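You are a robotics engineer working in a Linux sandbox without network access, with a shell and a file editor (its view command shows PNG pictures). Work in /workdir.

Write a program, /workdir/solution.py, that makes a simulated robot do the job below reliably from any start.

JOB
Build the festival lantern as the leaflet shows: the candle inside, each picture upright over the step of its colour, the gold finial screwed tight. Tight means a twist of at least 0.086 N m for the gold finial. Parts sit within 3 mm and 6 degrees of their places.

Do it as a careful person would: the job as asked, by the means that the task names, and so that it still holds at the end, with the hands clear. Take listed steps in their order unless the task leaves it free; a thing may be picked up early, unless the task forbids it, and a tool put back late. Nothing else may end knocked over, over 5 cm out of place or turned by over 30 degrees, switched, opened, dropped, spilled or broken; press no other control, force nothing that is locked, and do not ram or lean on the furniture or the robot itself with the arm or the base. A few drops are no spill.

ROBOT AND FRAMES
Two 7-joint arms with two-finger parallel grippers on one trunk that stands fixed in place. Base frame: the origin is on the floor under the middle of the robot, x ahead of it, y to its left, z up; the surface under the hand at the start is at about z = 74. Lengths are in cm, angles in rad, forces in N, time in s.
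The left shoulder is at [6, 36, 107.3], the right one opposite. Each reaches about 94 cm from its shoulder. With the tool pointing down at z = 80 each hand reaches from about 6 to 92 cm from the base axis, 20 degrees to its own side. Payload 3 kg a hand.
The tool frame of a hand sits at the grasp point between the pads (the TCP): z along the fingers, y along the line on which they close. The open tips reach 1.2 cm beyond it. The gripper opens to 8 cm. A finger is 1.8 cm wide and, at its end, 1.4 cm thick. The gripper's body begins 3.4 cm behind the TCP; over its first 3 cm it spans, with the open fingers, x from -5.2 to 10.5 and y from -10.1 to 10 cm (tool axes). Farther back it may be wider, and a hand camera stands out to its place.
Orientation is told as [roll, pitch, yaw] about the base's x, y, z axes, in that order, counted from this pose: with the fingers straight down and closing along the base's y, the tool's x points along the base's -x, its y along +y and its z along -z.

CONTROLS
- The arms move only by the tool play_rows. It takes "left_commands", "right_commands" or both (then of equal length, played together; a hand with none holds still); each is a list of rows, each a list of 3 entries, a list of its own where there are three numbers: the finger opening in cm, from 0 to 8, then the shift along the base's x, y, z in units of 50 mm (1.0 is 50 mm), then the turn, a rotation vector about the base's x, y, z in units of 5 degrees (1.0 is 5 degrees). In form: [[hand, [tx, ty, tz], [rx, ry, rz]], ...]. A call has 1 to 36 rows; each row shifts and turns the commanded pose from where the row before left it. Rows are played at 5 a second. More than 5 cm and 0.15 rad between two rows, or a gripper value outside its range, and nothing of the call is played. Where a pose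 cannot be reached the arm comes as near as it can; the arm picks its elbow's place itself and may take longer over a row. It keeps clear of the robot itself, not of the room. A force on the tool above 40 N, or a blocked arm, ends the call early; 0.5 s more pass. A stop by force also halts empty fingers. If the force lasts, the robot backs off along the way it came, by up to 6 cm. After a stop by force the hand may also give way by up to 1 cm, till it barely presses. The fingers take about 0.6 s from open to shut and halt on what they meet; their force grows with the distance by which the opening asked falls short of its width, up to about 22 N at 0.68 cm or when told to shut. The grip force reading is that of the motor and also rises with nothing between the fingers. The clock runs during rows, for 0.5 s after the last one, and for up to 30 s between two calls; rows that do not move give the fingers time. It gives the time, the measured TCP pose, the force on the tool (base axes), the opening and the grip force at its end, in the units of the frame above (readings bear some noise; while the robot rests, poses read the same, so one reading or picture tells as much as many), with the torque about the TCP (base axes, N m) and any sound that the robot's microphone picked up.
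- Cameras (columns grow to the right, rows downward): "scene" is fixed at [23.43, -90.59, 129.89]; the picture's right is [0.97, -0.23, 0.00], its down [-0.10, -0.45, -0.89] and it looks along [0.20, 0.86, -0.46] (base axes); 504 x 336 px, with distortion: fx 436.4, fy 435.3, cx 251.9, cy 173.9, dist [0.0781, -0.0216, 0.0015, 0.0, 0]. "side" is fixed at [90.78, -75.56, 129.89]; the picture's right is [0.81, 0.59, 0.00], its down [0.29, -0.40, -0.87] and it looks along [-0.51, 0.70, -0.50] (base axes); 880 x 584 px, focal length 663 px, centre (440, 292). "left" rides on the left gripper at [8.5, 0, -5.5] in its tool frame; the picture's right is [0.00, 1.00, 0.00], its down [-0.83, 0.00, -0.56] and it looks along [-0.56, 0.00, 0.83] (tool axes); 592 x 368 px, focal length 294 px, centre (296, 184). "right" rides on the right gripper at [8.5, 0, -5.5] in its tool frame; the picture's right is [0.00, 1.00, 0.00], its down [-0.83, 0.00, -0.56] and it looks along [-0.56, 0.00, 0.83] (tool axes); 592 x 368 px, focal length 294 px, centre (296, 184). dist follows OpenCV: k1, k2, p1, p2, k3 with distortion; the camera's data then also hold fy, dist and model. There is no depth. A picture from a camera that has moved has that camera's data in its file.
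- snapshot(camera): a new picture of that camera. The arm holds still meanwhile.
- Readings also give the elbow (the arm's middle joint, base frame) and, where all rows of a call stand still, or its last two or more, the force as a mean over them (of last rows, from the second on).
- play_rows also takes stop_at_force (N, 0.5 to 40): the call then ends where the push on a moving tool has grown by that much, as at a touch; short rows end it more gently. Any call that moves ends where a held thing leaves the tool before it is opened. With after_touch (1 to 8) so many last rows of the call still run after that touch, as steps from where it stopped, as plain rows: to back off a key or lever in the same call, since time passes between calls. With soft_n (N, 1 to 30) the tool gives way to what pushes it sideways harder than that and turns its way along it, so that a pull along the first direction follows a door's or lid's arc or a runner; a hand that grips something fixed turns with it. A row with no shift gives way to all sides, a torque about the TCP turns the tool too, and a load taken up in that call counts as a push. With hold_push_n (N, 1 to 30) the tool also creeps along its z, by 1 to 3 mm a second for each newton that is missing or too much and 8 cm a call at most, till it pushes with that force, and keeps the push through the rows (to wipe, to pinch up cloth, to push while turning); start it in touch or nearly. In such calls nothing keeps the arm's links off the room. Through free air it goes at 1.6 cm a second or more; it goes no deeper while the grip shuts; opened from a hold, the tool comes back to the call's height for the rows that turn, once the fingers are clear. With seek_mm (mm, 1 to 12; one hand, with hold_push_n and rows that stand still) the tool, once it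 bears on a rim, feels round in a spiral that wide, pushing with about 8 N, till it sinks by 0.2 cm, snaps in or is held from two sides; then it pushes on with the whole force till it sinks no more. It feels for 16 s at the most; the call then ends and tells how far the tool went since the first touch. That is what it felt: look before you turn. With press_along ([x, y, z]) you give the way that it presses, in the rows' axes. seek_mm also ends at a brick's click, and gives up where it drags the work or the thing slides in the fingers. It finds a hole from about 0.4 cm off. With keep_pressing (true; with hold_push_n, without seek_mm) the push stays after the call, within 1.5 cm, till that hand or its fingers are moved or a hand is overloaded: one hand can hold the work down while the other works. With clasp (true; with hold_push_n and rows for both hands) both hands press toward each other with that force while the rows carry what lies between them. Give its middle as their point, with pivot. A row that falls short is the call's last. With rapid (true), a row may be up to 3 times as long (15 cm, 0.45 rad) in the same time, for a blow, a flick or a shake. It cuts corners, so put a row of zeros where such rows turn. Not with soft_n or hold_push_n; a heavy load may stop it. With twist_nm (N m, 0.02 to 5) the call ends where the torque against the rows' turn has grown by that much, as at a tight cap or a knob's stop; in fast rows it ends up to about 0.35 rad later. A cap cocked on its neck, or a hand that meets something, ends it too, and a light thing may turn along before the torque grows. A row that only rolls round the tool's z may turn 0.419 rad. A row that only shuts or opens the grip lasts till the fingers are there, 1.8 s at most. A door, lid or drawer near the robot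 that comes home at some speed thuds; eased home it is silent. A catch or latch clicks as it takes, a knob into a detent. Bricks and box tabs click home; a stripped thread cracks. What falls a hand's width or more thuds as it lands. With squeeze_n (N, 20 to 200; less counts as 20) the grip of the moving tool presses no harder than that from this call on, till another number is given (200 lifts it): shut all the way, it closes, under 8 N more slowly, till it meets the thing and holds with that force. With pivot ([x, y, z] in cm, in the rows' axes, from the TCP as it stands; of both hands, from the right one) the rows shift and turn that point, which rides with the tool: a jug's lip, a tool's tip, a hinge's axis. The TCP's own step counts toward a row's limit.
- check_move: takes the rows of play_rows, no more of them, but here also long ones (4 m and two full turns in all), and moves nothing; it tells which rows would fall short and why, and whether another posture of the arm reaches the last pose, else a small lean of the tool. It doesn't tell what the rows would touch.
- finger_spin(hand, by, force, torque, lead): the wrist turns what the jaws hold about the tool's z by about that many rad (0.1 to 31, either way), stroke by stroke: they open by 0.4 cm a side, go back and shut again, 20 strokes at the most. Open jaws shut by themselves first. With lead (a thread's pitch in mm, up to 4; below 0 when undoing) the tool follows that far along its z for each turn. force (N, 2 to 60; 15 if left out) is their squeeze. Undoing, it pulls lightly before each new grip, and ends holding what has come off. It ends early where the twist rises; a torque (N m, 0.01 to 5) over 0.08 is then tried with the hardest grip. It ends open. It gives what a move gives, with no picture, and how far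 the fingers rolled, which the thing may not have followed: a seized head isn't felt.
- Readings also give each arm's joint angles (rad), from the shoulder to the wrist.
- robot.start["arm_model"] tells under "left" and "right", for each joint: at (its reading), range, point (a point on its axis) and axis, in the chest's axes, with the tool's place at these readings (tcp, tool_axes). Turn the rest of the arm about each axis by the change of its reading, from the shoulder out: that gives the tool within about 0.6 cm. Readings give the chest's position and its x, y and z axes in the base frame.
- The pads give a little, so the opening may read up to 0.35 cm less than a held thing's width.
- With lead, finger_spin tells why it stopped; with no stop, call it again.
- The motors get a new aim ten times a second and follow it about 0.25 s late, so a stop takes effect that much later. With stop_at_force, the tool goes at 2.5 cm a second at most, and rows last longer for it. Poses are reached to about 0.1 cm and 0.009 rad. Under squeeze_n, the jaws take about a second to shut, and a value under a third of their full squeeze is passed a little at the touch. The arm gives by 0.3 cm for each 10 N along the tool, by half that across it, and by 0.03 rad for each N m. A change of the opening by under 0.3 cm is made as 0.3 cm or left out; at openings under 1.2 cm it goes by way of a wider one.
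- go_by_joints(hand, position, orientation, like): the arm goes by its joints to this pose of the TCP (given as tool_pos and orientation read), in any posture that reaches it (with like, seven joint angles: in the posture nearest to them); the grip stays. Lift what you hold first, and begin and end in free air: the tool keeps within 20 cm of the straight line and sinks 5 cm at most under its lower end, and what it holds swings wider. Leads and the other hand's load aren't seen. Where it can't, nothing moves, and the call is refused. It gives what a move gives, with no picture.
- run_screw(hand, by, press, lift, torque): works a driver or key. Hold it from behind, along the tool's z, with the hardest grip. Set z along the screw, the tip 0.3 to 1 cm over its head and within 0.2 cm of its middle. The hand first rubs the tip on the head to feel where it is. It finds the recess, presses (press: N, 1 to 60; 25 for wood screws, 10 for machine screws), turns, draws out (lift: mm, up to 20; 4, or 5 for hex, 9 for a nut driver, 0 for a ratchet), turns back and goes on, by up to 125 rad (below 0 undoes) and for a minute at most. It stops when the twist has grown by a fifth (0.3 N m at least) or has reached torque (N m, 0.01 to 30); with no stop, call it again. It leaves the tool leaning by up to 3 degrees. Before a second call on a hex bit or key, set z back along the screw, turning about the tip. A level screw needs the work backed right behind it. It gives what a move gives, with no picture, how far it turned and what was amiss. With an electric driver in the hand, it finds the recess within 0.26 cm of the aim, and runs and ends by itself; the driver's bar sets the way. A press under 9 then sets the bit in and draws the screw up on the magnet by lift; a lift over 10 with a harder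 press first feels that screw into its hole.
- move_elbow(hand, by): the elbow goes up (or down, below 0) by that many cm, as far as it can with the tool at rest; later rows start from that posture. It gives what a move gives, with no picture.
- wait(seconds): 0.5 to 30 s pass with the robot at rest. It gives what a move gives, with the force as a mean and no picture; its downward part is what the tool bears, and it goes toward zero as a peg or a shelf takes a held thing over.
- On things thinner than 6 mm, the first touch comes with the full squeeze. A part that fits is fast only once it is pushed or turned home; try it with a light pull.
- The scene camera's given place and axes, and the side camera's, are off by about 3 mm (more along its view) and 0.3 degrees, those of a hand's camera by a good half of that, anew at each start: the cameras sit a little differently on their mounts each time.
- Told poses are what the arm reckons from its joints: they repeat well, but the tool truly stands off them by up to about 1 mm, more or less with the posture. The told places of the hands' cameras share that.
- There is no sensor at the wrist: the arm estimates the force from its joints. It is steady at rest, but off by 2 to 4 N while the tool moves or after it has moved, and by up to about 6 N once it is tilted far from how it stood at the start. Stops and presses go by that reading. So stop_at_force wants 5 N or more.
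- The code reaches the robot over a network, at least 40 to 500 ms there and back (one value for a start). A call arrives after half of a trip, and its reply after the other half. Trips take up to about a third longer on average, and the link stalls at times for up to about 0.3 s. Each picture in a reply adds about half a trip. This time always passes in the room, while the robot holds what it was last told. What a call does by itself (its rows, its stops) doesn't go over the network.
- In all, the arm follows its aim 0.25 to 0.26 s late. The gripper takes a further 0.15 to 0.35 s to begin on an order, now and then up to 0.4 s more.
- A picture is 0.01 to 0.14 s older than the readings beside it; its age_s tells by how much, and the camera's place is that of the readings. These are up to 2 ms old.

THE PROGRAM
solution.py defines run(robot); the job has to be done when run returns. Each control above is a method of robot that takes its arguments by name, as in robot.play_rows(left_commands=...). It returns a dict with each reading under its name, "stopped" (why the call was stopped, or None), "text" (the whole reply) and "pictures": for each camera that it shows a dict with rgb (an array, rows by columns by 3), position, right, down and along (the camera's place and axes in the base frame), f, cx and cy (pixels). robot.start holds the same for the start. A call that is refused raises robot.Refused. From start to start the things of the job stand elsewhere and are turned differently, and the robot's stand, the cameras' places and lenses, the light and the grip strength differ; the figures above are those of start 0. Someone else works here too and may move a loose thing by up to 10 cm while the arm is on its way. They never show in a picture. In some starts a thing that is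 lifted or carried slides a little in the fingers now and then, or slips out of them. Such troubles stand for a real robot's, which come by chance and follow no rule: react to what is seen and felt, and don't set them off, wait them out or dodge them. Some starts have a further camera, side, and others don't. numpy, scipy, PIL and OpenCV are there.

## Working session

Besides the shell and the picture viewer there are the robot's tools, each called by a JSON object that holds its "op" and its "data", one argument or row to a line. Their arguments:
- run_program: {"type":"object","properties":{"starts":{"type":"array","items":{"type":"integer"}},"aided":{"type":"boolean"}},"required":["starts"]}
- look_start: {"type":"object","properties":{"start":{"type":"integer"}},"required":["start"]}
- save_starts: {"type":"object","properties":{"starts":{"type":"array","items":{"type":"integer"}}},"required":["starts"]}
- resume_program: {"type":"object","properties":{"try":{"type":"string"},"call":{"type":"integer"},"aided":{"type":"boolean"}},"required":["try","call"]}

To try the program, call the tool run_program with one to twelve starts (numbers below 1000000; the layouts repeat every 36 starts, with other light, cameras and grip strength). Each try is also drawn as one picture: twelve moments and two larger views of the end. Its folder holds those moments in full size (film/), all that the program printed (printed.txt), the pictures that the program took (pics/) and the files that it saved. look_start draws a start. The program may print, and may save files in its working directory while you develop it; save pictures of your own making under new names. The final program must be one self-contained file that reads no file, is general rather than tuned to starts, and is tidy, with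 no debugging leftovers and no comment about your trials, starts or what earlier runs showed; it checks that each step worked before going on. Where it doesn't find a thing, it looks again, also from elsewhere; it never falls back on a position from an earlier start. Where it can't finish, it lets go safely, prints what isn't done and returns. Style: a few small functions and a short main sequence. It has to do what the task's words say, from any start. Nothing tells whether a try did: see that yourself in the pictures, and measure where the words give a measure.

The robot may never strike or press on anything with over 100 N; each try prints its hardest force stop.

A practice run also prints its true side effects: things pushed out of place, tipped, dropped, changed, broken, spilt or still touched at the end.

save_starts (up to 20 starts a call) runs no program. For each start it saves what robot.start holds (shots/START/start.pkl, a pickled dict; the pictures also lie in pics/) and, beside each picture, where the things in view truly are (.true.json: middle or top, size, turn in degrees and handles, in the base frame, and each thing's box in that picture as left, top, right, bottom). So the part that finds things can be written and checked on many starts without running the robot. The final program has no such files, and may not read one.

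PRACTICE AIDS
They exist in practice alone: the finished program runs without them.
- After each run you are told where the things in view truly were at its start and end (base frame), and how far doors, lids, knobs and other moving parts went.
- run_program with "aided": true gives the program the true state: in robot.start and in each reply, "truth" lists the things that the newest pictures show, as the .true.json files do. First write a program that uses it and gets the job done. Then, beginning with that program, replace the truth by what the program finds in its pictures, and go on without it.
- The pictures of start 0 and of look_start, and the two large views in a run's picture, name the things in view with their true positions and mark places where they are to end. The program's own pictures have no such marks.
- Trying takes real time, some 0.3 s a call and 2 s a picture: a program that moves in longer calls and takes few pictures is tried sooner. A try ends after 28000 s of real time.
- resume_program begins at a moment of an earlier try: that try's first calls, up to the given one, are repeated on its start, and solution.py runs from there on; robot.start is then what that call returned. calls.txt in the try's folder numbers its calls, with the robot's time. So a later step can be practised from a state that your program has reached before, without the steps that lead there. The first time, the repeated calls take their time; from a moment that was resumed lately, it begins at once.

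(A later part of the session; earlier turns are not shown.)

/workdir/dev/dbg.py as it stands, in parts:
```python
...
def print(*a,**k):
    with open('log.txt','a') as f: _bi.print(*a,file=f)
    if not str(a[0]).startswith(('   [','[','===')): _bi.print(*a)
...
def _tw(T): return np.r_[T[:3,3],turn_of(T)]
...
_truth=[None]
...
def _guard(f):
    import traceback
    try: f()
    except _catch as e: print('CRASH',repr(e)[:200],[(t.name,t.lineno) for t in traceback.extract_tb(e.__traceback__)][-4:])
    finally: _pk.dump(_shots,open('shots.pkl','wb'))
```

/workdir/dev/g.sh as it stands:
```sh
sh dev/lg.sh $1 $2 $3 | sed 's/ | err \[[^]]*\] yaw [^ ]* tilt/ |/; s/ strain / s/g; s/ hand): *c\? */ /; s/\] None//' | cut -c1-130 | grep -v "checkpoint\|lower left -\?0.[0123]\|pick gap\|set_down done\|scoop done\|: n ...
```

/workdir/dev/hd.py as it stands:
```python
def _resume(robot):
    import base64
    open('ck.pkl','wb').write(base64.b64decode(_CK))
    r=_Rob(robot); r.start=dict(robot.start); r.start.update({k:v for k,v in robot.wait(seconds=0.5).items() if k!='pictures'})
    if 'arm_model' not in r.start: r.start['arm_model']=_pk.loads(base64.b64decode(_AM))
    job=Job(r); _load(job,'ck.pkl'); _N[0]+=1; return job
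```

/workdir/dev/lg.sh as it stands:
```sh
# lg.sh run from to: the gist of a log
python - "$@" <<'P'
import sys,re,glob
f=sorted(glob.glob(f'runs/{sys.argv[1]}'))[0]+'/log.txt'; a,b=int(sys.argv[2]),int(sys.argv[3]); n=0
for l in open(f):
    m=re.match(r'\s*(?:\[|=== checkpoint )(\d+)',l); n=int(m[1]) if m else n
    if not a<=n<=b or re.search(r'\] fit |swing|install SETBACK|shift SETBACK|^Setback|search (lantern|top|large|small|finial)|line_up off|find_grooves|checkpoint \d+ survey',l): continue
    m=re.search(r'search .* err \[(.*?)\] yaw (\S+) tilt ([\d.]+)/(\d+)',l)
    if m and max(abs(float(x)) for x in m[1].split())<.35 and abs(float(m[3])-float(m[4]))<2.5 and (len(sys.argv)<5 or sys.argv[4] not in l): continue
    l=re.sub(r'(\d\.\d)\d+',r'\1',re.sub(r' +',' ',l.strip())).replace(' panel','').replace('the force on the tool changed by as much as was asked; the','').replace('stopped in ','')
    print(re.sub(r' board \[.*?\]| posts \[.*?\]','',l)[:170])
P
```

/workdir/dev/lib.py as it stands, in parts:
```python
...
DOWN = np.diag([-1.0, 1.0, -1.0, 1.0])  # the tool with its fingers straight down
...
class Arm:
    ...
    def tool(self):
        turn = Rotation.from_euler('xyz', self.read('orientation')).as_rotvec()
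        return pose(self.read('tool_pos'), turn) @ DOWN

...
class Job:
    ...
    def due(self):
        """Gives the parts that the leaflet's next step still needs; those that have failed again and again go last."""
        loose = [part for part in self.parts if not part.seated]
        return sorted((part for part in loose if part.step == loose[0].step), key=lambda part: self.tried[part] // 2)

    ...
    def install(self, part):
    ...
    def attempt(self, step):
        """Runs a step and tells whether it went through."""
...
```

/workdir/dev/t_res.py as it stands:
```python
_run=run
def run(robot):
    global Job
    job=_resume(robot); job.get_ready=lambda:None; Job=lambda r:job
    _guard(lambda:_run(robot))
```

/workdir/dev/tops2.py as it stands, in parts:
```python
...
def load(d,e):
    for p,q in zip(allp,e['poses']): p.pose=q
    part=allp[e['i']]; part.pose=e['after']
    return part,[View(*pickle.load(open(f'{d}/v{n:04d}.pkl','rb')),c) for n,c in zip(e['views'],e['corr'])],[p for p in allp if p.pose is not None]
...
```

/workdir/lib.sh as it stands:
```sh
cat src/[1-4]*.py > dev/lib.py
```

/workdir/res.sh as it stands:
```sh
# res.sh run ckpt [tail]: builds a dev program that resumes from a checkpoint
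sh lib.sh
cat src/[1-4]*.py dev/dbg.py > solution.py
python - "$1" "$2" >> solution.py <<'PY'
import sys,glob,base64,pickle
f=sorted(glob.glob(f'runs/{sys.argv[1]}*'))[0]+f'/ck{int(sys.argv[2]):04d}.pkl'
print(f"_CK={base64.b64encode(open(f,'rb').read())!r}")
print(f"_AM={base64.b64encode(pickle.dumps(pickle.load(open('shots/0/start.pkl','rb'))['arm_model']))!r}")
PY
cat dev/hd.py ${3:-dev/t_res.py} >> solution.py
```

```bash
cd /workdir && sh dev/g.sh 058_start23 0 800 | head -150
```

```text
[1] calibrate [-0.1 -0.0 -0.0 0. 0. 0. ]
[3] calibrate [ 0.0 0.0 -0.0 0. 0. 0. ]
[15] plan candle: right take [43.1 -2. 77.9] lean 0 yaw 73 s0.0 give [58.1 -5.2 79.8] lean 0 yaw 60 s0.0
[38] plan post: left take [43.1 15.5 86.7] lean 0 yaw -90 s0.0 give [ 53. -10. 88.7] lean 0 yaw -90 s0.1
[60] plan post: right take [43.1 9.5 86.6] lean 0 yaw 89 s1.1 give [ 63. -10.1 88.6] lean 1 yaw 90 s0.0
[84] plan post: left take [43.2 21.5 86.7] lean 0 yaw -91 s0.0 give [63.1 -0.1 88.6] lean 0 yaw -90 s0.0
[105] plan post: left take [43.2 27.5 86.6] lean 0 yaw -91 s0.0 give [53.1 -0. 88.6] lean 0 yaw -90 s0.0
[127] plan purple: right take [ 41.9 -37.9 83.9] lean 0 yaw -0 s0.1 give [58.2 0.1 86.8] lean 0 yaw -0 s0.8
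[157] plan orange: right take [ 42. -32.3 83.9] lean 0 yaw -0 s0.1 give [63.1 -5. 86.6] lean 0 yaw 89 s0.0
[183] plan blue: right take [ 42. -26.7 83.9] lean 0 yaw -0 s0.2 give [ 58.1 -10. 86.8] lean 0 yaw -0 s0.5
[200] line_up SETBACK a post is out of its place
[206] STOP row 11 (right [([0.1, 1.0, 1.3], [41.9, -26.6, 85.0])
[206] lower left 0.8 f [0.1 1. 1.3]
[209] STOP row 9 (right [([-0.1, 0.0, 1.1], [42.0, -26.5, 85.0])
[209] lower left 0.8 f [-0.1 0. 1.1]
[212] STOP row 10 (right [([-0.9, 2.0, 1.0], [42.0, -26.7, 85.0])
[212] lower left 0.8 f [-0.9 2. 1. ]
[215] STOP row 10 (right [([0.2, 0.3, 1.0], [42.0, -26.4, 85.0])
[215] lower left 0.8 f [0.2 0.3 1. ]
[218] STOP row 9 (right [([-2.5, 4.0, 3.1], [41.9, -26.7, 85.0])
[218] lower left 0.8 f [-2.5 4. 3.1]
[221] STOP row 10 (right [([-3.6, 1.4, 7.3], [41.9, -26.6, 85.0])
[221] lower left 0.8 f [-3.6 1.4 7.3]
[238] inspect blue at [ 42.1 -26.0 80.4] tilt 5 slope 85
[239] plan blue: right take [ 42.1 -25.8 83.8] lean 5 yaw 0 s0.3 give [ 58. -10.1 86.7] lean 0 yaw -1 s0.5
[256] line_up SETBACK a post is out of its place
[257] STOP row 6 (right the held thing left the tool; the commanded pose is now the [([-0.8, 1.4, 1.2], [47.6, -21.5, 96.3])
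[257] set_down SETBACK the blue left the fingers
[268] plan yellow: right take [ 40. -21.8 85.5] lean 25 yaw 1 s1.5 give [53.1 -7.1 88.4] lean 24 yaw 90 s1.1
[298] inspect blue at [ 42.6 -22.9 76.7] tilt 90 slope 0
[298] scooping length 10.5 slope 0.0 across [-1. 0.0] z 795.8
[304] STOP row 16 (right [([0.7, 0.4, 2.0], [39.2, -22.7, 79.4])
[305] trace from z 795.5 to 796.7 f [0.7 0.4 2. ]
[310] lift SETBACK the fingers missed the blue
[325] inspect blue at [ 44.1 -22.8 76.7] tilt 89 slope 1
[325] scooping length 8.8 slope -0.0 across [0.0 1. ] z 795.8
[330] STOP row 15 (right [([-3.6, 0.9, 1.1], [44.2, -20.1, 79.4])
[331] trace from z 795.5 to 796.7 f [-3.6 0.9 1.1]
[336] lift SETBACK the fingers missed the blue
[350] inspect blue at [ 44.0 -24.8 76.7] tilt 89 slope 1
[350] scooping length 10.5 slope 0.0 across [-0.9 0.0] z 795.8
[356] STOP row 14 (left [([0.4, 0.5, 1.8], [40.5, -24.6, 79.5])
[357] trace from z 795.0 to 796.2 f [0.4 0.5 1.8]
[377] inspect blue at [ 41.6 -20.9 80.5] tilt 0 slope 90
[378] plan blue: right take [ 41.7 -20.9 84.2] lean 7 yaw -1 s0.5 give [ 58.1 -10.3 87. ] lean 8 yaw -3 s0.7
[392] STOP row 3 (right the held thing left the tool; the commanded pose is now the [([0.4, 1.2, -0.3], [41.7, -21.1, 91.1])
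[392] line_up SETBACK the blue left the fingers
[403] plan orange: right take [63.1 -5.1 86.1] lean 0 yaw 89 s0.0 give [ 41.9 -32.2 83.8] lean 0 yaw -0 s0.2
[423] STOP row 7 (right [([-0.5, 1.1, -0.2], [42.5, -32.2, 85.1])
[423] lower left 1.2 f [-0.5 1.1 -0.2]
[432] inspect post at [ 63.0 -15.9 77.6] tilt 77 slope 13
[433] plan post: right take [ 63. -20.5 77.1] lean 11 yaw 89 s0.3 give [ 54.2 -31.6 86. ] lean 92 yaw -60 s18.8
[444] lift gap 1.7
[451] STOP row 9 (right [([2.5, 0.6, -0.8], [54.3, -31.5, 86.9])
[451] lower left 0.9 f [ 2.5 0.6 -0.8]
[454] STOP row 9 (right [([1.6, 1.1, 0.1], [54.3, -31.6, 86.9])
[454] lower left 1.0 f [1.6 1.1 0.1]
[457] STOP row 9 (right [([1.3, 1.4, -0.5], [54.1, -31.6, 86.9])
[457] lower left 0.9 f [ 1.3 1.4 -0.5]
[460] STOP row 9 (right [([2.0, 1.5, -0.4], [54.4, -31.4, 86.9])
[460] lower left 1.0 f [ 2. 1.5 -0.4]
[463] STOP row 9 (right [([2.6, 1.1, -0.2], [54.0, -31.7, 86.9])
[463] lower left 0.9 f [ 2.6 1.1 -0.2]
[466] STOP row 9 (right [([3.1, 1.2, -0.6], [54.2, -31.6, 86.9])
[466] lower left 0.9 f [ 3.1 1.2 -0.6]
[472] inspect post at [ 46.2 -30.7 78.2] tilt 67 slope 24
[472] make_room False
[487] inspect post at [ 45.9 -29.8 76.5] tilt 90 slope 1
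[488] plan post: right take [ 48.6 -30.4 77.6] lean 46 yaw -11 s4.3 give [ 54. -24.1 84.1] lean 45 yaw 90 s3.8
[502] lift gap 1.7
[515] inspect post at [ 53.9 -23.2 81.4] tilt 0 slope 90
[516] plan post: right take [ 54. -23.2 86.7] lean 0 yaw 89 s0.0 give [ 63.2 -10.1 88.6] lean 0 yaw 90 s0.0
[542] inspect orange at [ 41.8 -32.5 80.4] tilt 6 slope 84
[543] plan orange: right take [ 41.8 -32.9 84.1] lean 10 yaw 0 s0.3 give [63.1 -5. 87. ] lean 7 yaw 90 s0.1
[574] inspect blue at [ 41.6 -21.0 80.5] tilt 0 slope 90
[575] plan blue: right take [ 41.6 -21. 84.3] lean 7 yaw -1 s0.5 give [ 58. -10.1 87. ] lean 7 yaw -0 s0.6
[605] plan top frame: left take [60.7 12.7 81.1] lean 0 yaw -90 s0.0 give [58.2 -5.1 94.7] lean 0 yaw -90 s0.0
[629] plan large roof: right take [ 59. -33.6 78.3] lean 0 yaw 80 s0.0 give [58.1 -5.1 93.6] lean 0 yaw 90 s0.0
[655] plan small roof: left take [57.9 27.5 78. ] lean 0 yaw -99 s0.1 give [58.1 -5.1 95.9] lean 0 yaw -90 s0.0
[681] plan finial: right take [ 38.9 -11.8 76.8] lean 0 yaw 87 s0.0 give [58.1 -5. 97.6] lean 0 yaw 89 s0.0
[708] confirm finial [-0.2 -0.0 0.5 0.0 -0.0 0.0]
[713] finger_spin None 18.5 7 [[58.1, -5.0, 97.3], [0.7, 0.6, 0.0]]
[714] finger_spin None 15.7 6 [[58.1, -4.9, 97.1], [0.2, 2.2, -0.8]]
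[715] STOP the twist at the wrist rose to the torque asked for [
[715] finger_spin the twist at the wrist rose to the torque asked for 3.8 4 [[58.1, -4.9, 97.1], [0.1, 3.1, -0.9]]
[721] confirm finial [ 0.1 0.0 -0.0 0.0 -0.0 0.0]
[721] tighten tight [ 0.1 0.0 -0.0 0.0 -0.0 0.0]
The lantern is built and the finial is tight.
cpu 174
```

```bash
cd /workdir && grep -h "check_seated candle" runs/058_*/log.txt; grep -h -B3 "check_seated candle" runs/058_*/log.txt | grep lower; sed -n 30,45p runs/058_start15/calls.txt | cut -c1-260
```

```text
[40] check_seated candle [-0.04   0.019 -0.033 -0.008  0.012 -0.001]
[46] check_seated candle [ 0.07   0.006 -0.041  0.005 -0.006 -0.009]
[40] check_seated candle [ 0.005 -0.084  0.086 -0.012  0.012 -0.005]
[40] check_seated candle [-0.017 -0.111 -0.07  -0.011  0.002  0.001]
[40] check_seated candle [ 0.057 -0.037 -0.087 -0.001 -0.005  0.004]
[38] check_seated candle [ 0.041 -0.024 -0.044 -0.01  -0.015 -0.003]
[59] check_seated candle [ 0.037 -0.097  0.025 -0.002 -0.008  0.001]
[39] check_seated candle [-0.002  0.008 -0.07   0.001 -0.01   0.012]
[36] check_seated candle [ 0.096 -0.079 -0.011  0.     0.002 -0.02 ]
[43] check_seated candle [ 0.04  -0.03  -0.044 -0.    -0.005 -0.007]
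[43] check_seated candle [ 0.102 -0.106 -0.018 -0.007 -0.007  0.012]
[40] check_seated candle [ 0.005 -0.079 -0.08  -0.009 -0.004 -0.01 ]
[36] lower left 0.06 f [-0.1 -1.3  3. ] posts []
[42] lower left -0.09 f [-0.8 -1.   2.7] posts []
[36] lower left -0.05 f [1.2 0.5 2.7] posts []
[36] lower left -0.01 f [0.  1.  3.9] posts []
[36] lower left -0.04 f [2.9 3.3 5.3] posts []
[34] lower left -0.13 f [-1.8 -0.4  4.8] posts []
[55] lower left 0.04 f [-1.7  1.4  0. ] posts []
[35] lower left 0.08 f [ 2.2 -1.7  1.7] posts []
[32] lower left -0.07 f [2.1 3.  3.2] posts []
[39] lower left 0.09 f [-1.2  2.   5. ] posts []
[39] lower left 0.02 f [ 0.  -3.1  1.1] posts []
[36] lower left 0.07 f [ 1.4 -2.5  4.7] posts []
30 54.1 s snapshot
31 57.2 s play_rows
32 59.2 s play_rows
33 59.6 s snapshot
34 61.0 s play_rows
35 61.5 s snapshot
36 64.4 s play_rows
37 66.8 s play_rows
38 68.9 s play_rows
39 70.9 s play_rows
40 71.3 s snapshot
41 77.3 s play_rows
42 77.7 s check_move
43 81.8 s play_rows
44 82.2 s snapshot
45 83.9 s play_rows
```

```bash
cd /workdir && awk '/checkpoint .* purple/{f=1} f{print} /\[258\]/{exit}' runs/058_start23/log.txt | cut -c1-170 | grep -v "STOP\|lower left 0.8" | head -110; cat dev/pv.py
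```

```text
=== checkpoint 156 purple panel
[157] plan orange panel: right take [ 42.  -32.3  83.9] lean 0 yaw -0 strain 0.1 give [63.1 -5.  86.6] lean 0 yaw 89 strain 0.0
   [161] search orange panel 1.43 at [ 42.075 -32.223  80.444] tilt 0.1 yaw 179.6
   [165] fit orange panel d=[-0.15  -0.033  0.015 -0.001  0.     0.001] out=0.89/42 det=0.81/52
   [168] fit orange panel (held) d=[-0.082  0.001  0.108  0.     0.001 -0.003] out=0.88/44 det=0.98/54
[168] pick gap 0.31 force 24.7
   [171] fit orange panel (held) d=[ 0.082  0.014 -0.264  0.001 -0.002  0.002] out=0.78/44 det=0.70/54
   [171] fit lantern d=[-0.087 -0.002  0.022  0.001  0.002 -0.003] out=0.80/624 det=0.65/1577
   [171] fit post d=[-0.029  0.184  0.14   0.033  0.002  0.007] out=0.77/70 det=0.77/182
   [171] fit post d=[-0.069 -0.028 -0.01  -0.005  0.008 -0.002] out=0.79/29 det=0.68/184
   [173] fit lantern d=[-0.011 -0.027 -0.012 -0.     0.004  0.002] out=0.85/658 det=0.63/1400
   [173] fit post d=[ 0.052 -0.024  0.005 -0.004 -0.005 -0.018] out=0.86/75 det=0.85/98
   [173] fit post d=[-0.029  0.082  0.003  0.008  0.004  0.024] out=0.83/25 det=0.90/70
[173] line_up off [-0.026  0.009 12.012  0.     0.006 -0.007] f [-1.   1.4 -0.4]
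[176] find_grooves posts []
[179] lower left -0.23 f [0.2 0.4 0.1] posts []
   [182] fit orange panel d=[-0.036 -0.004  0.002  0.002  0.001 -0.006] out=0.80/35 det=0.95/40
[182] check_seated orange panel [ 0.015  0.008 -0.002  0.002  0.001 -0.01 ]
=== checkpoint 182 orange panel
[183] plan blue panel: right take [ 42.  -26.7  83.9] lean 0 yaw -0 strain 0.2 give [ 58.1 -10.   86.8] lean 0 yaw -0 strain 0.5
   [187] search blue panel 1.44 at [ 42.009 -26.633  80.483] tilt 0.2 yaw 180.0
   [191] fit blue panel d=[-0.088 -0.032  0.005 -0.002 -0.    -0.005] out=0.88/35 det=0.73/52
   [193] fit blue panel d=[-0.    -0.001 -0.009 -0.002  0.     0.002] out=0.88/35 det=0.77/52
   [196] fit blue panel (held) d=[-0.049  0.017 -0.456 -0.001 -0.001  0.001] out=0.86/44 det=0.66/56
[196] pick gap 0.31 force 25.6
   [198] fit blue panel (held) d=[-0.014  0.032  0.033  0.002  0.006  0.003] out=0.88/47 det=0.74/57
   [198] fit lantern d=[ 0.044  0.057 -0.051 -0.002  0.001  0.005] out=0.85/641 det=0.64/1535
   [198] fit post d=[ 0.111  0.062 -0.111  0.017 -0.007  0.011] out=0.56/70 det=0.82/183
   [198] fit post d=[-0.019 -0.054 -0.006 -0.001  0.001  0.008] out=0.80/65 det=0.79/183
   [200] fit lantern d=[-0.004 -0.003  0.042  0.001 -0.001 -0.   ] out=0.75/647 det=0.54/1338
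   [200] fit post d=[ 0.029 -0.002  0.005 -0.    -0.002  0.01 ] out=0.72/75 det=0.96/98
   [200] fit post d=[-0.006 -0.041  0.003  0.005  0.005 -0.026] out=0.18/56 det=0.34/76
[200] line_up SETBACK a post is out of its place
[200] install SETBACK a post is out of its place
Setback: a post is out of its place.
   [203] fit blue panel (held) d=[-0.006 -0.008  0.043 -0.001 -0.004 -0.   ] out=0.88/44 det=0.69/55
[223] set_down done
   [230] swing left [-0.11, 35.7, 139.42] moved 0.05
   [234] search lantern 1.30 at [58.039 -5.014 82.072] tilt 0.2 yaw -90.3
   [234] search large roof 1.68 at [ 64.019 -30.975  76.609] tilt 0.2 yaw 79.8
   [234] search top frame 1.74 at [60.603 12.76  79.284] tilt 0.2 yaw -0.1
   [234] search small roof 1.35 at [57.858 27.561 76.572] tilt 0.1 yaw 81.3
   [234] search finial 1.81 at [ 38.786 -11.616  76.785] tilt 0.1 yaw -0.2
   [234] search blue panel 1.33 at [ 42.059 -26.117  80.415] tilt 5.1 yaw 179.8
   [234] search yellow panel 1.57 at [ 41.957 -20.918  80.486] tilt 0.2 yaw 179.6
=== checkpoint 234 survey
   [238] search blue panel 1.71 at [ 42.122 -26.095  80.454] tilt 5.1 yaw -179.8
   [238] fit board d=[ 0.083  0.104  0.01   0.001  0.    -0.002] out=0.88/76 det=0.68/877
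[238] inspect blue panel at [ 42.122 -26.095  80.454] tilt 5 slope 85 board [52.116 -5.001 75.2    0.     0.    -0.006]
[239] plan blue panel: right take [ 42.1 -25.8  83.8] lean 5 yaw 0 strain 0.3 give [ 58.  -10.1  86.7] lean 0 yaw -1 strain 0.5
   [243] search blue panel 1.47 at [ 42.106 -26.226  80.492] tilt 5.3 yaw -0.3
   [247] fit blue panel d=[-0.186 -0.022 -0.022  0.001  0.    -0.003] out=0.88/36 det=0.80/54
   [249] fit blue panel d=[-0.181  0.01  -0.031  0.001 -0.001  0.002] out=0.88/36 det=0.79/52
   [251] fit blue panel d=[ 0.074 -0.009  0.008 -0.001  0.    -0.004] out=0.87/34 det=0.75/52
   [254] fit blue panel (held) d=[ 0.298  0.015  0.213  0.    -0.007  0.   ] out=0.89/40 det=0.93/43
[254] pick gap 0.31 force 25.3
   [256] fit blue panel (held) d=[-0.002  0.015 -0.083  0.002  0.007  0.   ] out=0.89/40 det=0.98/43
   [256] fit lantern d=[ 0.106  0.049 -0.006 -0.001  0.     0.003] out=0.75/626 det=0.61/1533
   [256] fit post d=[-0.023  0.007 -0.002  0.002  0.002 -0.026] out=0.57/69 det=0.85/190
   [256] fit post d=[ 0.064 -0.203 -0.005  0.018 -0.002  0.025] out=0.23/74 det=0.30/152
[256] line_up SETBACK a post is out of its place
[256] install SETBACK a post is out of its place
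Setback: a post is out of its place.
[257] set_down SETBACK the blue panel left the fingers
   [267] search lantern 1.33 at [58.095 -5.124 82.061] tilt 0.3 yaw -90.1
   [267] search large roof 1.58 at [ 64.079 -31.026  76.731] tilt 0.2 yaw -10.2
   [267] search top frame 1.77 at [60.642 12.662 79.273] tilt 0.1 yaw -0.1
   [267] search small roof 1.45 at [57.907 27.507 76.509] tilt 0.1 yaw 81.6
   [267] search finial 1.92 at [ 38.82  -11.743  76.806] tilt 0.0 yaw 1.5
   [267] search blue panel 1.55 at [ 42.708 -20.158  79.512] tilt 89.6 yaw 14.2
   [267] search yellow panel 1.36 at [ 42.033 -21.36   80.479] tilt 5.4 yaw -0.4
=== checkpoint 267 survey
[268] plan yellow panel: right take [ 40.  -21.8  85.5] lean 25 yaw 1 strain 1.5 give [53.1 -7.1 88.4] lean 24 yaw 90 strain 1.1
   [272] search yellow panel 1.42 at [ 42.079 -21.424  80.427] tilt 4.9 yaw -0.2
   [276] fit yellow panel d=[ 0.011 -0.017  0.012 -0.002  0.     0.002] out=0.89/42 det=0.96/52
   [279] fit yellow panel (held) d=[ 0.076 -0.026  0.168 -0.001  0.002 -0.003] out=0.90/46 det=0.95/56
[279] pick gap 0.31 force 25.2
   [281] fit yellow panel (held) d=[-0.002  0.009  0.     0.    -0.001  0.002] out=0.78/46 det=0.84/56
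   [281] fit lantern d=[-0.009 -0.004  0.024  0.001  0.    -0.001] out=0.78/680 det=0.57/1378
   [281] fit post d=[ 0.018  0.005  0.012  0.007 -0.002 -0.012] out=0.61/26 det=0.73/55
   [281] fit post d=[ 0.032 -0.018  0.002 -0.003 -0.003 -0.005] out=0.60/73 det=0.83/144
   [283] fit lantern d=[-0.021  0.006 -0.011  0.002  0.002  0.   ] out=0.78/632 det=0.60/1222
   [283] fit post d=[ 0.103  0.056 -0.003 -0.006 -0.012  0.01 ] out=0.62/16 det=0.38/16
   [283] fit post d=[ 0.003 -0.02   0.004 -0.     0.001  0.012] out=0.88/83 det=0.86/98
[283] line_up off [ 0.059  0.051 12.012  0.    -0.005  0.003] f [-1.   1.2  0.2]
[286] find_grooves posts []
[289] lower left 0.00 f [-2.2  0.8  3. ] posts []
   [292] fit yellow panel d=[-0.083 -0.016  0.039 -0.004  0.007  0.007] out=0.75/55 det=0.94/67
[292] check_seated yellow panel [-0.062  0.015  0.039 -0.004  0.007  0.002]
=== checkpoint 292 yellow panel
   [295] swing left [20.49, 19.0, 131.09] moved 0.07
   [298] search blue panel 1.62 at [ 42.684 -22.927  76.727] tilt 90.3 yaw 88.8
   [298] fit board d=[ 0.032 -0.118 -0.011  0.001 -0.    -0.001] out=0.88/90 det=0.74/424
[298] inspect blue panel at [ 42.684 -22.927  76.727] tilt 90 slope 0 board [52.148 -5.12  75.2    0.     0.    -0.007]
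[298] plan blue panel: none
[298] scooping length 10.5 slope 0.01 across [-1.     0.025] z 795.8
   [300] swing left [0.22, 35.81, 139.41] moved 0.06
[305] trace from z 795.5 to 796.7 f [0.7 0.4 2. ]
[310] lift SETBACK the fingers missed the blue panel
[310] scoop SETBACK the fingers missed the blue panel
[310] retrieve SETBACK the fingers missed the blue panel
[310] install SETBACK the fingers missed the blue panel
Setback: the fingers missed the blue panel.
   [312] swing right [1.39, -34.89, 139.61] moved 0.02
   [321] search lantern 1.10 at [58.115 -5.11  82.064] tilt 0.3 yaw -90.2
   [321] search large roof 1.59 at [ 64.099 -31.078  76.693] tilt 0.2 yaw 79.8
   [321] search top frame 1.85 at [60.667 12.697 79.206] tilt 0.3 yaw -0.4
   [321] search small roof 1.45 at [57.905 27.511 76.605] tilt 0.1 yaw 81.6
   [321] search finial 1.78 at [ 43.522 -23.388  76.704] tilt 0.0 yaw 0.0
   [321] search blue panel 1.67 at [ 44.13  -22.96   76.843] tilt 89.1 yaw -91.7
# pv.py run n[:x0,y0,x1,y1] ...: montage of saved views
import sys,glob,pickle,cv2,numpy as np
d=sorted(glob.glob(f'runs/{sys.argv[1]}*'))[0]; ims=[]; fs=sorted(glob.glob(d+'/v*.pkl'))
for a in sys.argv[2:]:
    n,_,c=a.partition(':'); f=min(fs,key=lambda f:abs(int(f[-8:-4])-int(n))); im=np.array(pickle.load(open(f,'rb'))[0]['rgb'])
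    if c: x0,y0,x1,y1=map(int,c.split(',')); im=im[y0:y1,x0:x1]
    im=cv2.resize(im,(592,368),interpolation=cv2.INTER_CUBIC); cv2.putText(im,f[-8:-4],(5,20),0,.7,(255,0,0),2); ims.append(im)
if len(ims)%2: ims.append(ims[0]*0)
cv2.imwrite('dev/a.png',np.vstack([np.hstack(ims[k:k+2]) for k in range(0,len(ims),2)])[...,::-1])
```

```bash
cd /workdir && python dev/pv.py 058_start23 171 173 182 198 200 256
```

```text
(no output)
```

View /workdir/dev/a.png

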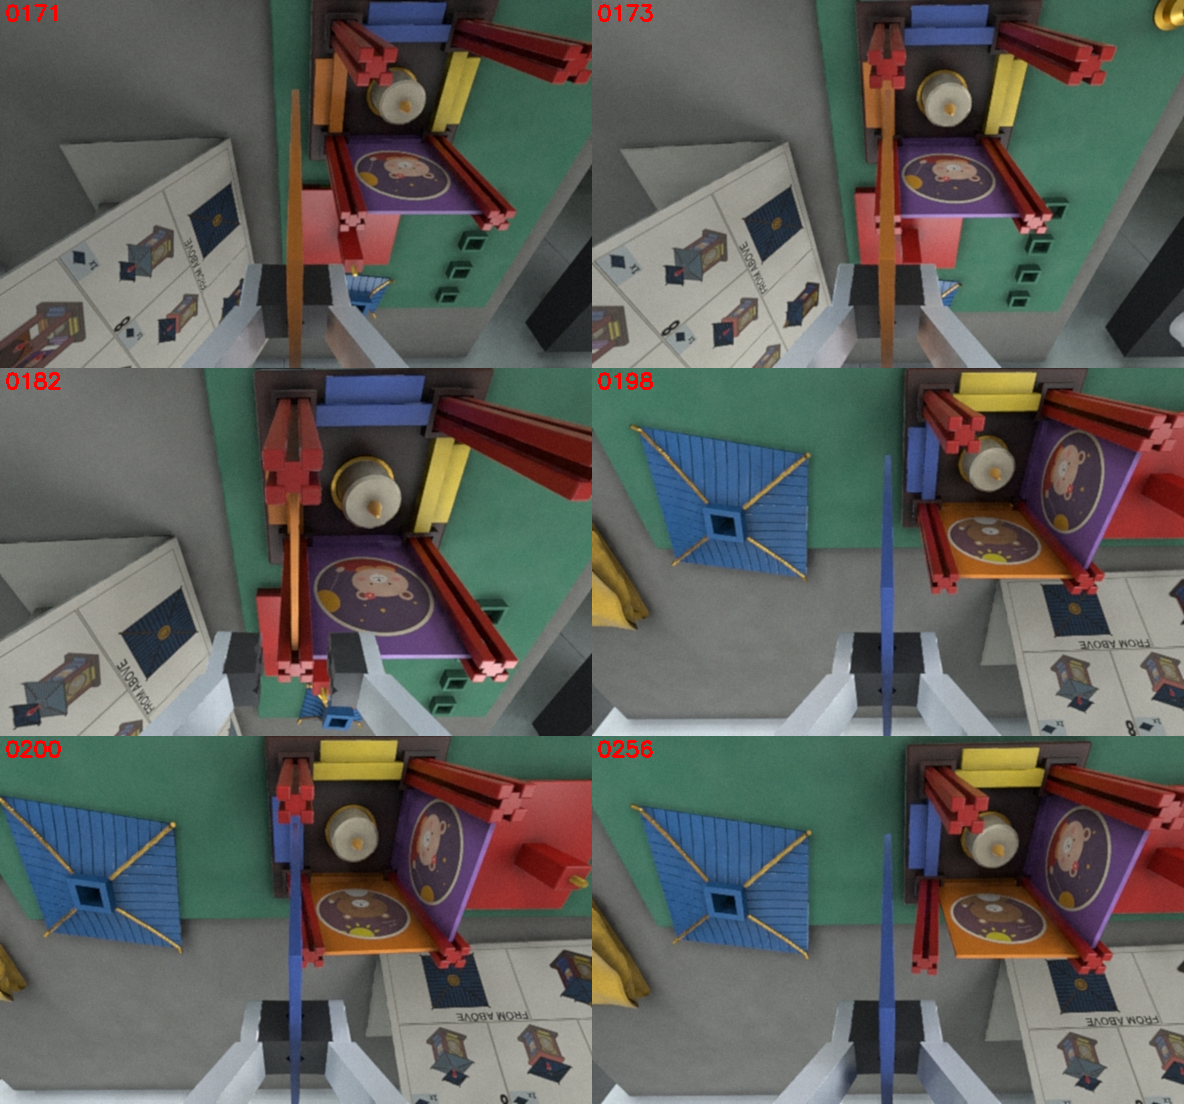

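```bash
cd /workdir && for r in 27 12; do echo "--- $r"; grep -B16 -m2 "line_up SETBACK a post\|confirm SETBACK a post" runs/058_start$r/log.txt | cut -c1-150; done
```

```text
--- 27
[140] lower left 0.11 f [-1.4  0.6  3. ] posts []
   [143] fit post d=[ 0.03   0.038  0.145 -0.005 -0.001  0.002] out=0.61/57 det=0.93/90
[143] check_seated post [ 0.03   0.038  0.145 -0.005 -0.001  0.002]
=== checkpoint 143 post
[145] plan purple panel: right take [ 37.6 -33.9  83.8] lean 0 yaw -0 strain 2.8 give [60.9 -6.1 86.6] lean 0 yaw 84 strain 0.0
   [149] search purple panel 1.33 at [ 37.616 -33.965  80.547] tilt 0.1 yaw 179.9
   [153] fit purple panel d=[-0.058 -0.004  0.005 -0.     0.     0.002] out=0.90/44 det=0.98/54
   [156] fit purple panel (held) d=[-0.42  -0.009 -0.76  -0.002  0.017  0.003] out=0.61/46 det=0.73/56
[156] pick gap 0.22 force 44.1
   [159] fit purple panel (held) d=[-0.024  0.02   0.083  0.002 -0.002 -0.001] out=0.63/46 det=0.71/56
   [159] fit lantern d=[-0.028 -0.366  0.129 -0.005  0.003  0.003] out=0.84/681 det=0.77/1671
   [159] fit post d=[-0.021 -0.006  0.015 -0.008  0.007  0.01 ] out=0.77/70 det=0.88/182
   [159] fit post d=[-0.022  0.025 -0.152  0.005  0.004  0.027] out=0.68/58 det=0.77/172
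   [161] fit lantern d=[-0.027  0.025  0.037 -0.001  0.    -0.   ] out=0.79/686 det=0.74/1440
   [161] fit post d=[ 0.058 -0.049 -0.009 -0.003 -0.006 -0.004] out=0.81/75 det=0.84/98
   [161] fit post d=[-0.005  0.094  0.006  0.004 -0.001 -0.02 ] out=0.21/57 det=0.38/73
[161] line_up SETBACK a post is out of its place
--
[253] lower left 0.01 f [-1.5 -0.7  4.3] posts []
   [256] fit orange panel d=[ 0.037  0.03   0.059  0.008 -0.002 -0.   ] out=0.89/50 det=0.98/57
[256] check_seated orange panel [ 0.038  0.023  0.053  0.008 -0.002 -0.002]
=== checkpoint 256 orange panel
[257] plan blue panel: right take [ 37.6 -22.7  84.1] lean 0 yaw 0 strain 1.1 give [51.3 -4.8 86.8] lean 0 yaw 83 strain 0.0
   [261] search blue panel 1.39 at [ 37.584 -22.778  80.578] tilt 0.2 yaw -0.0
   [265] fit blue panel d=[-0.23   0.005 -0.037  0.    -0.     0.   ] out=0.88/35 det=0.80/54
   [267] fit blue panel d=[ 0.007  0.012  0.007 -0.001  0.    -0.   ] out=0.87/34 det=0.75/52
   [270] fit blue panel (held) d=[-0.167  0.001 -0.318  0.     0.01   0.001] out=0.82/44 det=0.70/54
[270] pick gap 0.22 force 43.9
   [272] fit blue panel (held) d=[-0.022  0.011 -0.084  0.004  0.005 -0.002] out=0.78/44 det=0.63/54
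   [272] fit lantern d=[ 0.081 -0.081 -0.002 -0.003 -0.001 -0.001] out=0.87/645 det=0.70/1539
   [272] fit post d=[ 0.019  0.121 -0.148  0.007  0.001  0.028] out=0.87/33 det=0.77/184
   [272] fit post d=[-0.037  0.055 -0.005 -0.     0.002 -0.053] out=0.84/70 det=0.85/184
   [274] fit lantern d=[ 0.042 -0.014  0.005 -0.002  0.     0.003] out=0.81/640 det=0.72/1349
   [274] fit post d=[-0.145  0.026  0.003  0.001  0.008 -0.026] out=0.26/30 det=0.42/73
[274] line_up SETBACK a post is out of its place
--- 12
[195] lower left -0.01 f [-0.2 -2.4  2.6] posts []
   [198] fit purple panel d=[-0.04  -0.034  0.061 -0.009  0.003  0.005] out=0.79/37 det=0.93/40
[198] check_seated purple panel [-0.112 -0.002  0.059 -0.009  0.003  0.006]
=== checkpoint 198 purple panel
[199] plan orange panel: right take [ 37.5 -33.3  83.7] lean 0 yaw -0 strain 3.0 give [51.2  0.6 86.8] lean 0 yaw 161 strain 0.7
   [203] search orange panel 1.41 at [ 37.522 -33.405  80.499] tilt 0.1 yaw 179.9
   [207] fit orange panel d=[-0.124  0.032  0.014 -0.     0.     0.   ] out=0.90/44 det=0.78/54
   [210] fit orange panel (held) d=[-0.633  0.012  0.028 -0.     0.032 -0.   ] out=0.87/42 det=0.79/52
[210] pick gap 0.25 force 25.3
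   [213] fit orange panel (held) d=[ 0.117 -0.004 -0.335 -0.001 -0.008 -0.001] out=0.71/44 det=0.76/54
   [213] fit lantern d=[-0.065 -0.045 -0.016 -0.005  0.001 -0.   ] out=0.88/651 det=0.70/1514
   [213] fit post d=[-0.007  0.043 -0.033  0.005 -0.005 -0.026] out=0.56/70 det=0.80/176
   [213] fit post d=[ 0.076 -0.03  -0.009 -0.009 -0.001 -0.01 ] out=0.91/61 det=0.75/184
   [215] fit lantern d=[ 0.031 -0.01   0.055  0.001  0.001  0.001] out=0.77/671 det=0.62/1379
   [215] fit post d=[ 0.028 -0.015 -0.008 -0.002 -0.004  0.032] out=0.85/74 det=0.82/98
   [215] fit post d=[-0.059 -0.057  0.004  0.002 -0.    -0.019] out=0.18/56 det=0.31/75
[215] line_up SETBACK a post is out of its place
```

```bash
cd /workdir && awk '/checkpoint 59 /{f=1} f{print} /checkpoint 156/{exit}' runs/058_start23/log.txt | cut -c1-150 | head -80
```

```text
(no output)
```

```bash
cd /workdir && python - <<'E'
import pickle,cv2,numpy as np
def im(r,n,c):
    a=np.array(pickle.load(open(f'runs/058_start{r}/v{n:04d}.pkl','rb'))[0]['rgb']); x0,y0,x1,y1=c
    a=cv2.resize(a[y0:y1,x0:x1],None,fx=2,fy=2,interpolation=cv2.INTER_CUBIC); cv2.putText(a,f'{r}:{n}',(5,20),0,.7,(255,255,255),2); return a
c=(240,0,400,270)
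rows=[np.hstack([im(27,159,c),im(27,161,c),im(27,272,c),im(27,274,c)]),np.hstack([im(12,213,c),im(12,215,c),im(23,198,c),im(23,200,c)])]
cv2.imwrite('dev/a.png',np.vstack(rows)[...,::-1])
E
```

```text
(no output)
```

View /workdir/dev/a.png

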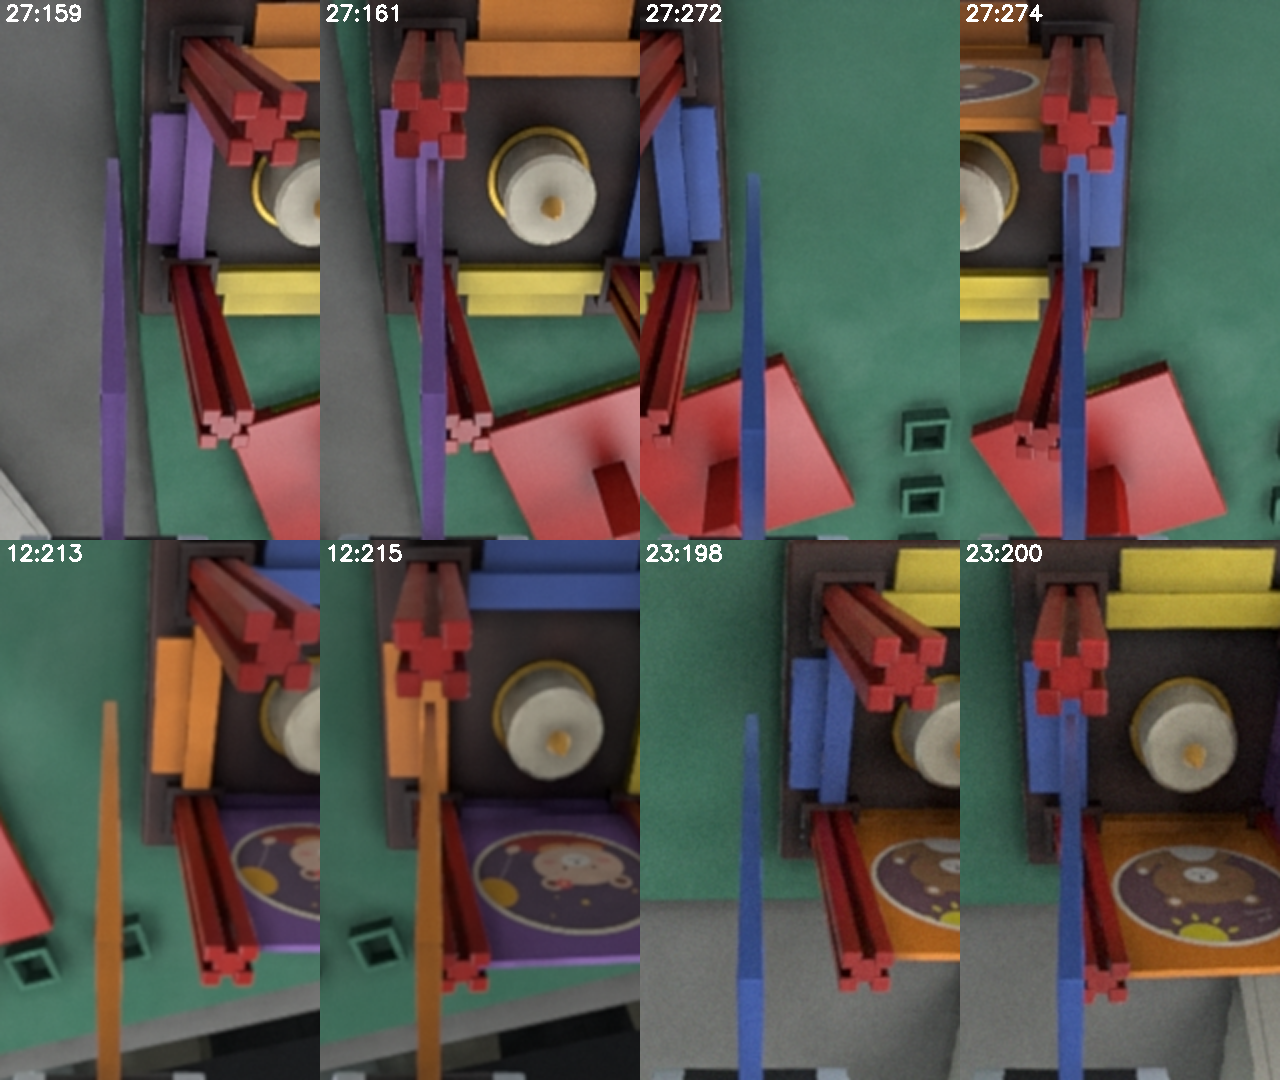

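```bash
cd /workdir && cat > dev/t_h.py <<'E'
def run(robot):
    job=_resume(robot)
    def go():
        part=job.due()[0]
        mh=Job.measure_hold
        def mh2(s,arm):
            v=mh(s,arm); th=_truth[0]
            if isinstance(th,dict): th=th.get('things',[])
            t=[t for t in th if part.name.split()[0] in t['name']]
            print('[0] truth',t,'tool',_tw(v.tool@DOWN),'hold',_tw(arm.grasp@arm.hold))
            return v
        Job.measure_hold=mh2
        job.attempt(lambda:job.install(part))
    _guard(go)
E
sh res.sh 058_start27 143 dev/t_h.py; grep -n "^14[0-9] " runs/058_start27/calls.txt
```

```text
140:140 182.1 s play_rows
141:141 183.5 s play_rows
142:142 184.8 s play_rows
143:143 184.9 s snapshot
144:144 190.0 s play_rows
145:145 190.1 s check_move
146:146 192.6 s play_rows
147:147 192.7 s snapshot
148:148 193.9 s play_rows
149:149 194.0 s snapshot
```

{"op": "resume_program", "data": {
  "try": "058_start27",
  "call": 143,
  "aided": true
}}

```text
start 27: the program ran to its end; ended at 214 s after 19 calls; force stops 0; side effects: la cub is still touched; picture: runs/059_start27/film.png
truly, at the start (base frame, cm): lantern plinth middle [56.1, -5.4, 76.4], turned 174.0 degrees; battery candle middle [30.9, -13.3, 77.8], turned 87.0 degrees; lantern post middle [38.5, 31.3, 81.4], turned -90.0 degrees; lantern post middle [38.5, 25.3, 81.4], turned -90.0 degrees; lantern post middle [38.5, 19.3, 81.4], turned -90.0 degrees; lantern post middle [38.5, 13.3, 81.4], turned -90.0 degrees; yellow picture panel middle [37.5, -17.2, 80.4], turned 0.0 degrees; blue picture panel middle [37.5, -22.8, 80.4], turned 0.0 degrees; orange picture panel middle [37.5, -28.4, 80.4], turned 0.0 degrees; purple picture panel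 middle [37.5, -34.0, 80.4], turned 0.0 degrees; top frame middle [51.3, 14.6, 79.3], turned 17.0 degrees; large roof middle [56.6, -25.9, 76.7], turned -109.0 degrees; small roof middle [59.9, 36.9, 76.4], turned -169.0 degrees; gold finial middle [29.1, 8.8, 76.2], turned -61.0 degrees; yellow t-shirt middle [66.6, -51.2, 75.2], its own corners (two of the hem, then the upper outer ends) [[54.1, -44.1, 74.2], [55.4, -43.8, 75.2], [64.2, -52.2, 75.6], [64.7, -53.8, 74.5]], the middle of its top edge [56.8, -58.3, 74.9], 25% lying open; green craft board middle [47.5, -1.2, 75.3], turned -90.0 degrees
truly, at the end (base frame, cm): lantern plinth middle [56.1, -5.4, 76.4], turned 174.0 degrees; battery candle middle [56.1, -5.3, 79.3], turned 22.0 degrees; lantern post middle [51.7, 0.1, 82.8], turned -96.0 degrees; lantern post middle [61.0, -0.9, 82.8], turned -96.0 degrees; lantern post middle [50.6, -9.8, 82.8], turned -96.0 degrees; lantern post middle [60.7, -10.9, 82.8], turned -96.0 degrees; yellow picture panel middle [37.5, -17.2, 80.4], turned 0.0 degrees; blue picture panel middle [37.5, -22.8, 80.4], turned 0.0 degrees; orange picture panel middle [37.5, -28.4, 80.4], turned 0.0 degrees; purple picture panel middle [61.0, -5.6, 93.3], turned 84.0 degrees; top frame middle [51.3, 14.6, 79.3], turned 17.0 degrees; large roof middle [56.6, -25.9, 76.7], turned -109.0 degrees; small roof middle [59.9, 36.9, 76.4], turned -169.0 degrees; gold finial middle [29.1, 8.8, 76.2], turned -61.0 degrees; green craft board middle [47.5, -1.2, 75.3], turned -90.0 degrees; lantern leaflet middle [82.7, 21.7, 87.3], turned -72.0 degrees
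Setback: a post is out of its place.
```

```bash
cd /workdir && cut -c1-520 runs/059_start27/log.txt
```

```text
[146] plan purple panel: right take [ 37.6 -33.9  83.8] lean 0 yaw -0 strain 2.8 give [60.9 -6.1 86.6] lean 0 yaw 84 strain 0.0
   [150] search purple panel 1.33 at [ 37.587 -33.974  80.556] tilt 0.1 yaw -0.1 | err [0.09 0.03 0.16] yaw -0.1 tilt 0.1/0
   [154] fit purple panel d=[-0.086  0.007 -0.018 -0.001  0.     0.   ] out=0.86/44 det=0.78/54 | err [0.   0.04 0.14] yaw -0.1 tilt 0.0/0
   [157] fit purple panel (held) d=[-0.062  0.064 -0.067  0.009  0.006  0.001] out=0.79/42 det=0.63/52 | err [-0.03  0.09  1.94] yaw -0.1 tilt 0.6/0
[0] truth [{'name': 'purple picture panel', 'centre': [37.6, -34.1, 80.6], 'size': [8.8, 0.3, 10.5], 'yaw': 0.0, 'tilt': 0, 'foot_top_z': [75.4, 85.9]}] tool [ 37.612 -34.001  85.958  -0.009   0.001  -0.003] hold [-0.062  0.064 -0.067  0.009  0.006  0.001]
[157] pick gap 0.22 force 44.1
   [160] fit purple panel (held) d=[-0.258 -0.043 -0.401 -0.006  0.006  0.   ] out=0.69/44 det=0.69/54 | err [-0.06 -0.25  1.5 ] yaw -0.1 tilt 0.7/0
[0] truth [{'name': 'purple picture panel', 'centre': [65.0, -6.5, 93.3], 'size': [8.8, 0.3, 10.5], 'yaw': 84.0, 'tilt': 0, 'foot_top_z': [88.0, 98.5]}] tool [64.971 -6.502 98.615 -0.001 -0.004  1.463] hold [-0.322  0.024 -0.466  0.003  0.012  0.001]
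   [160] fit lantern d=[-0.012 -0.332  0.123 -0.005  0.002  0.003] out=0.82/676 det=0.76/1682 | err [-0.03  0.14  5.72] yaw -0.0 tilt 0.1/0
   [160] fit post d=[-0.022 -0.007  0.009 -0.008  0.007  0.013] out=0.74/69 det=0.76/190 | err [-0.    0.15  0.01] yaw 0.1 tilt 0.4/0
   [160] fit post d=[-0.038  0.003 -0.154  0.004  0.004  0.023] out=0.69/57 det=0.76/175 | err [-0.08  0.21  0.  ] yaw 1.4 tilt 0.2/0
   [162] fit lantern d=[-0.007  0.001  0.032 -0.     0.001  0.   ] out=0.69/688 det=0.71/1455 | err [-0.03  0.14  5.75] yaw -0.0 tilt 0.0/0
   [162] fit post d=[ 0.039 -0.211 -0.002  0.014 -0.028  0.003] out=0.53/81 det=0.48/115 | err [ 0.03 -0.13  0.04] yaw 0.2 tilt 1.7/2
   [162] fit post d=[ 0.01   0.104  0.008 -0.     0.001 -0.016] out=0.21/56 det=0.39/74 | err [0.42 0.13 0.05] yaw 0.5 tilt 0.3/6
[162] line_up SETBACK a post is out of its place
[162] install SETBACK a post is out of its place
Setback: a post is out of its place.
```

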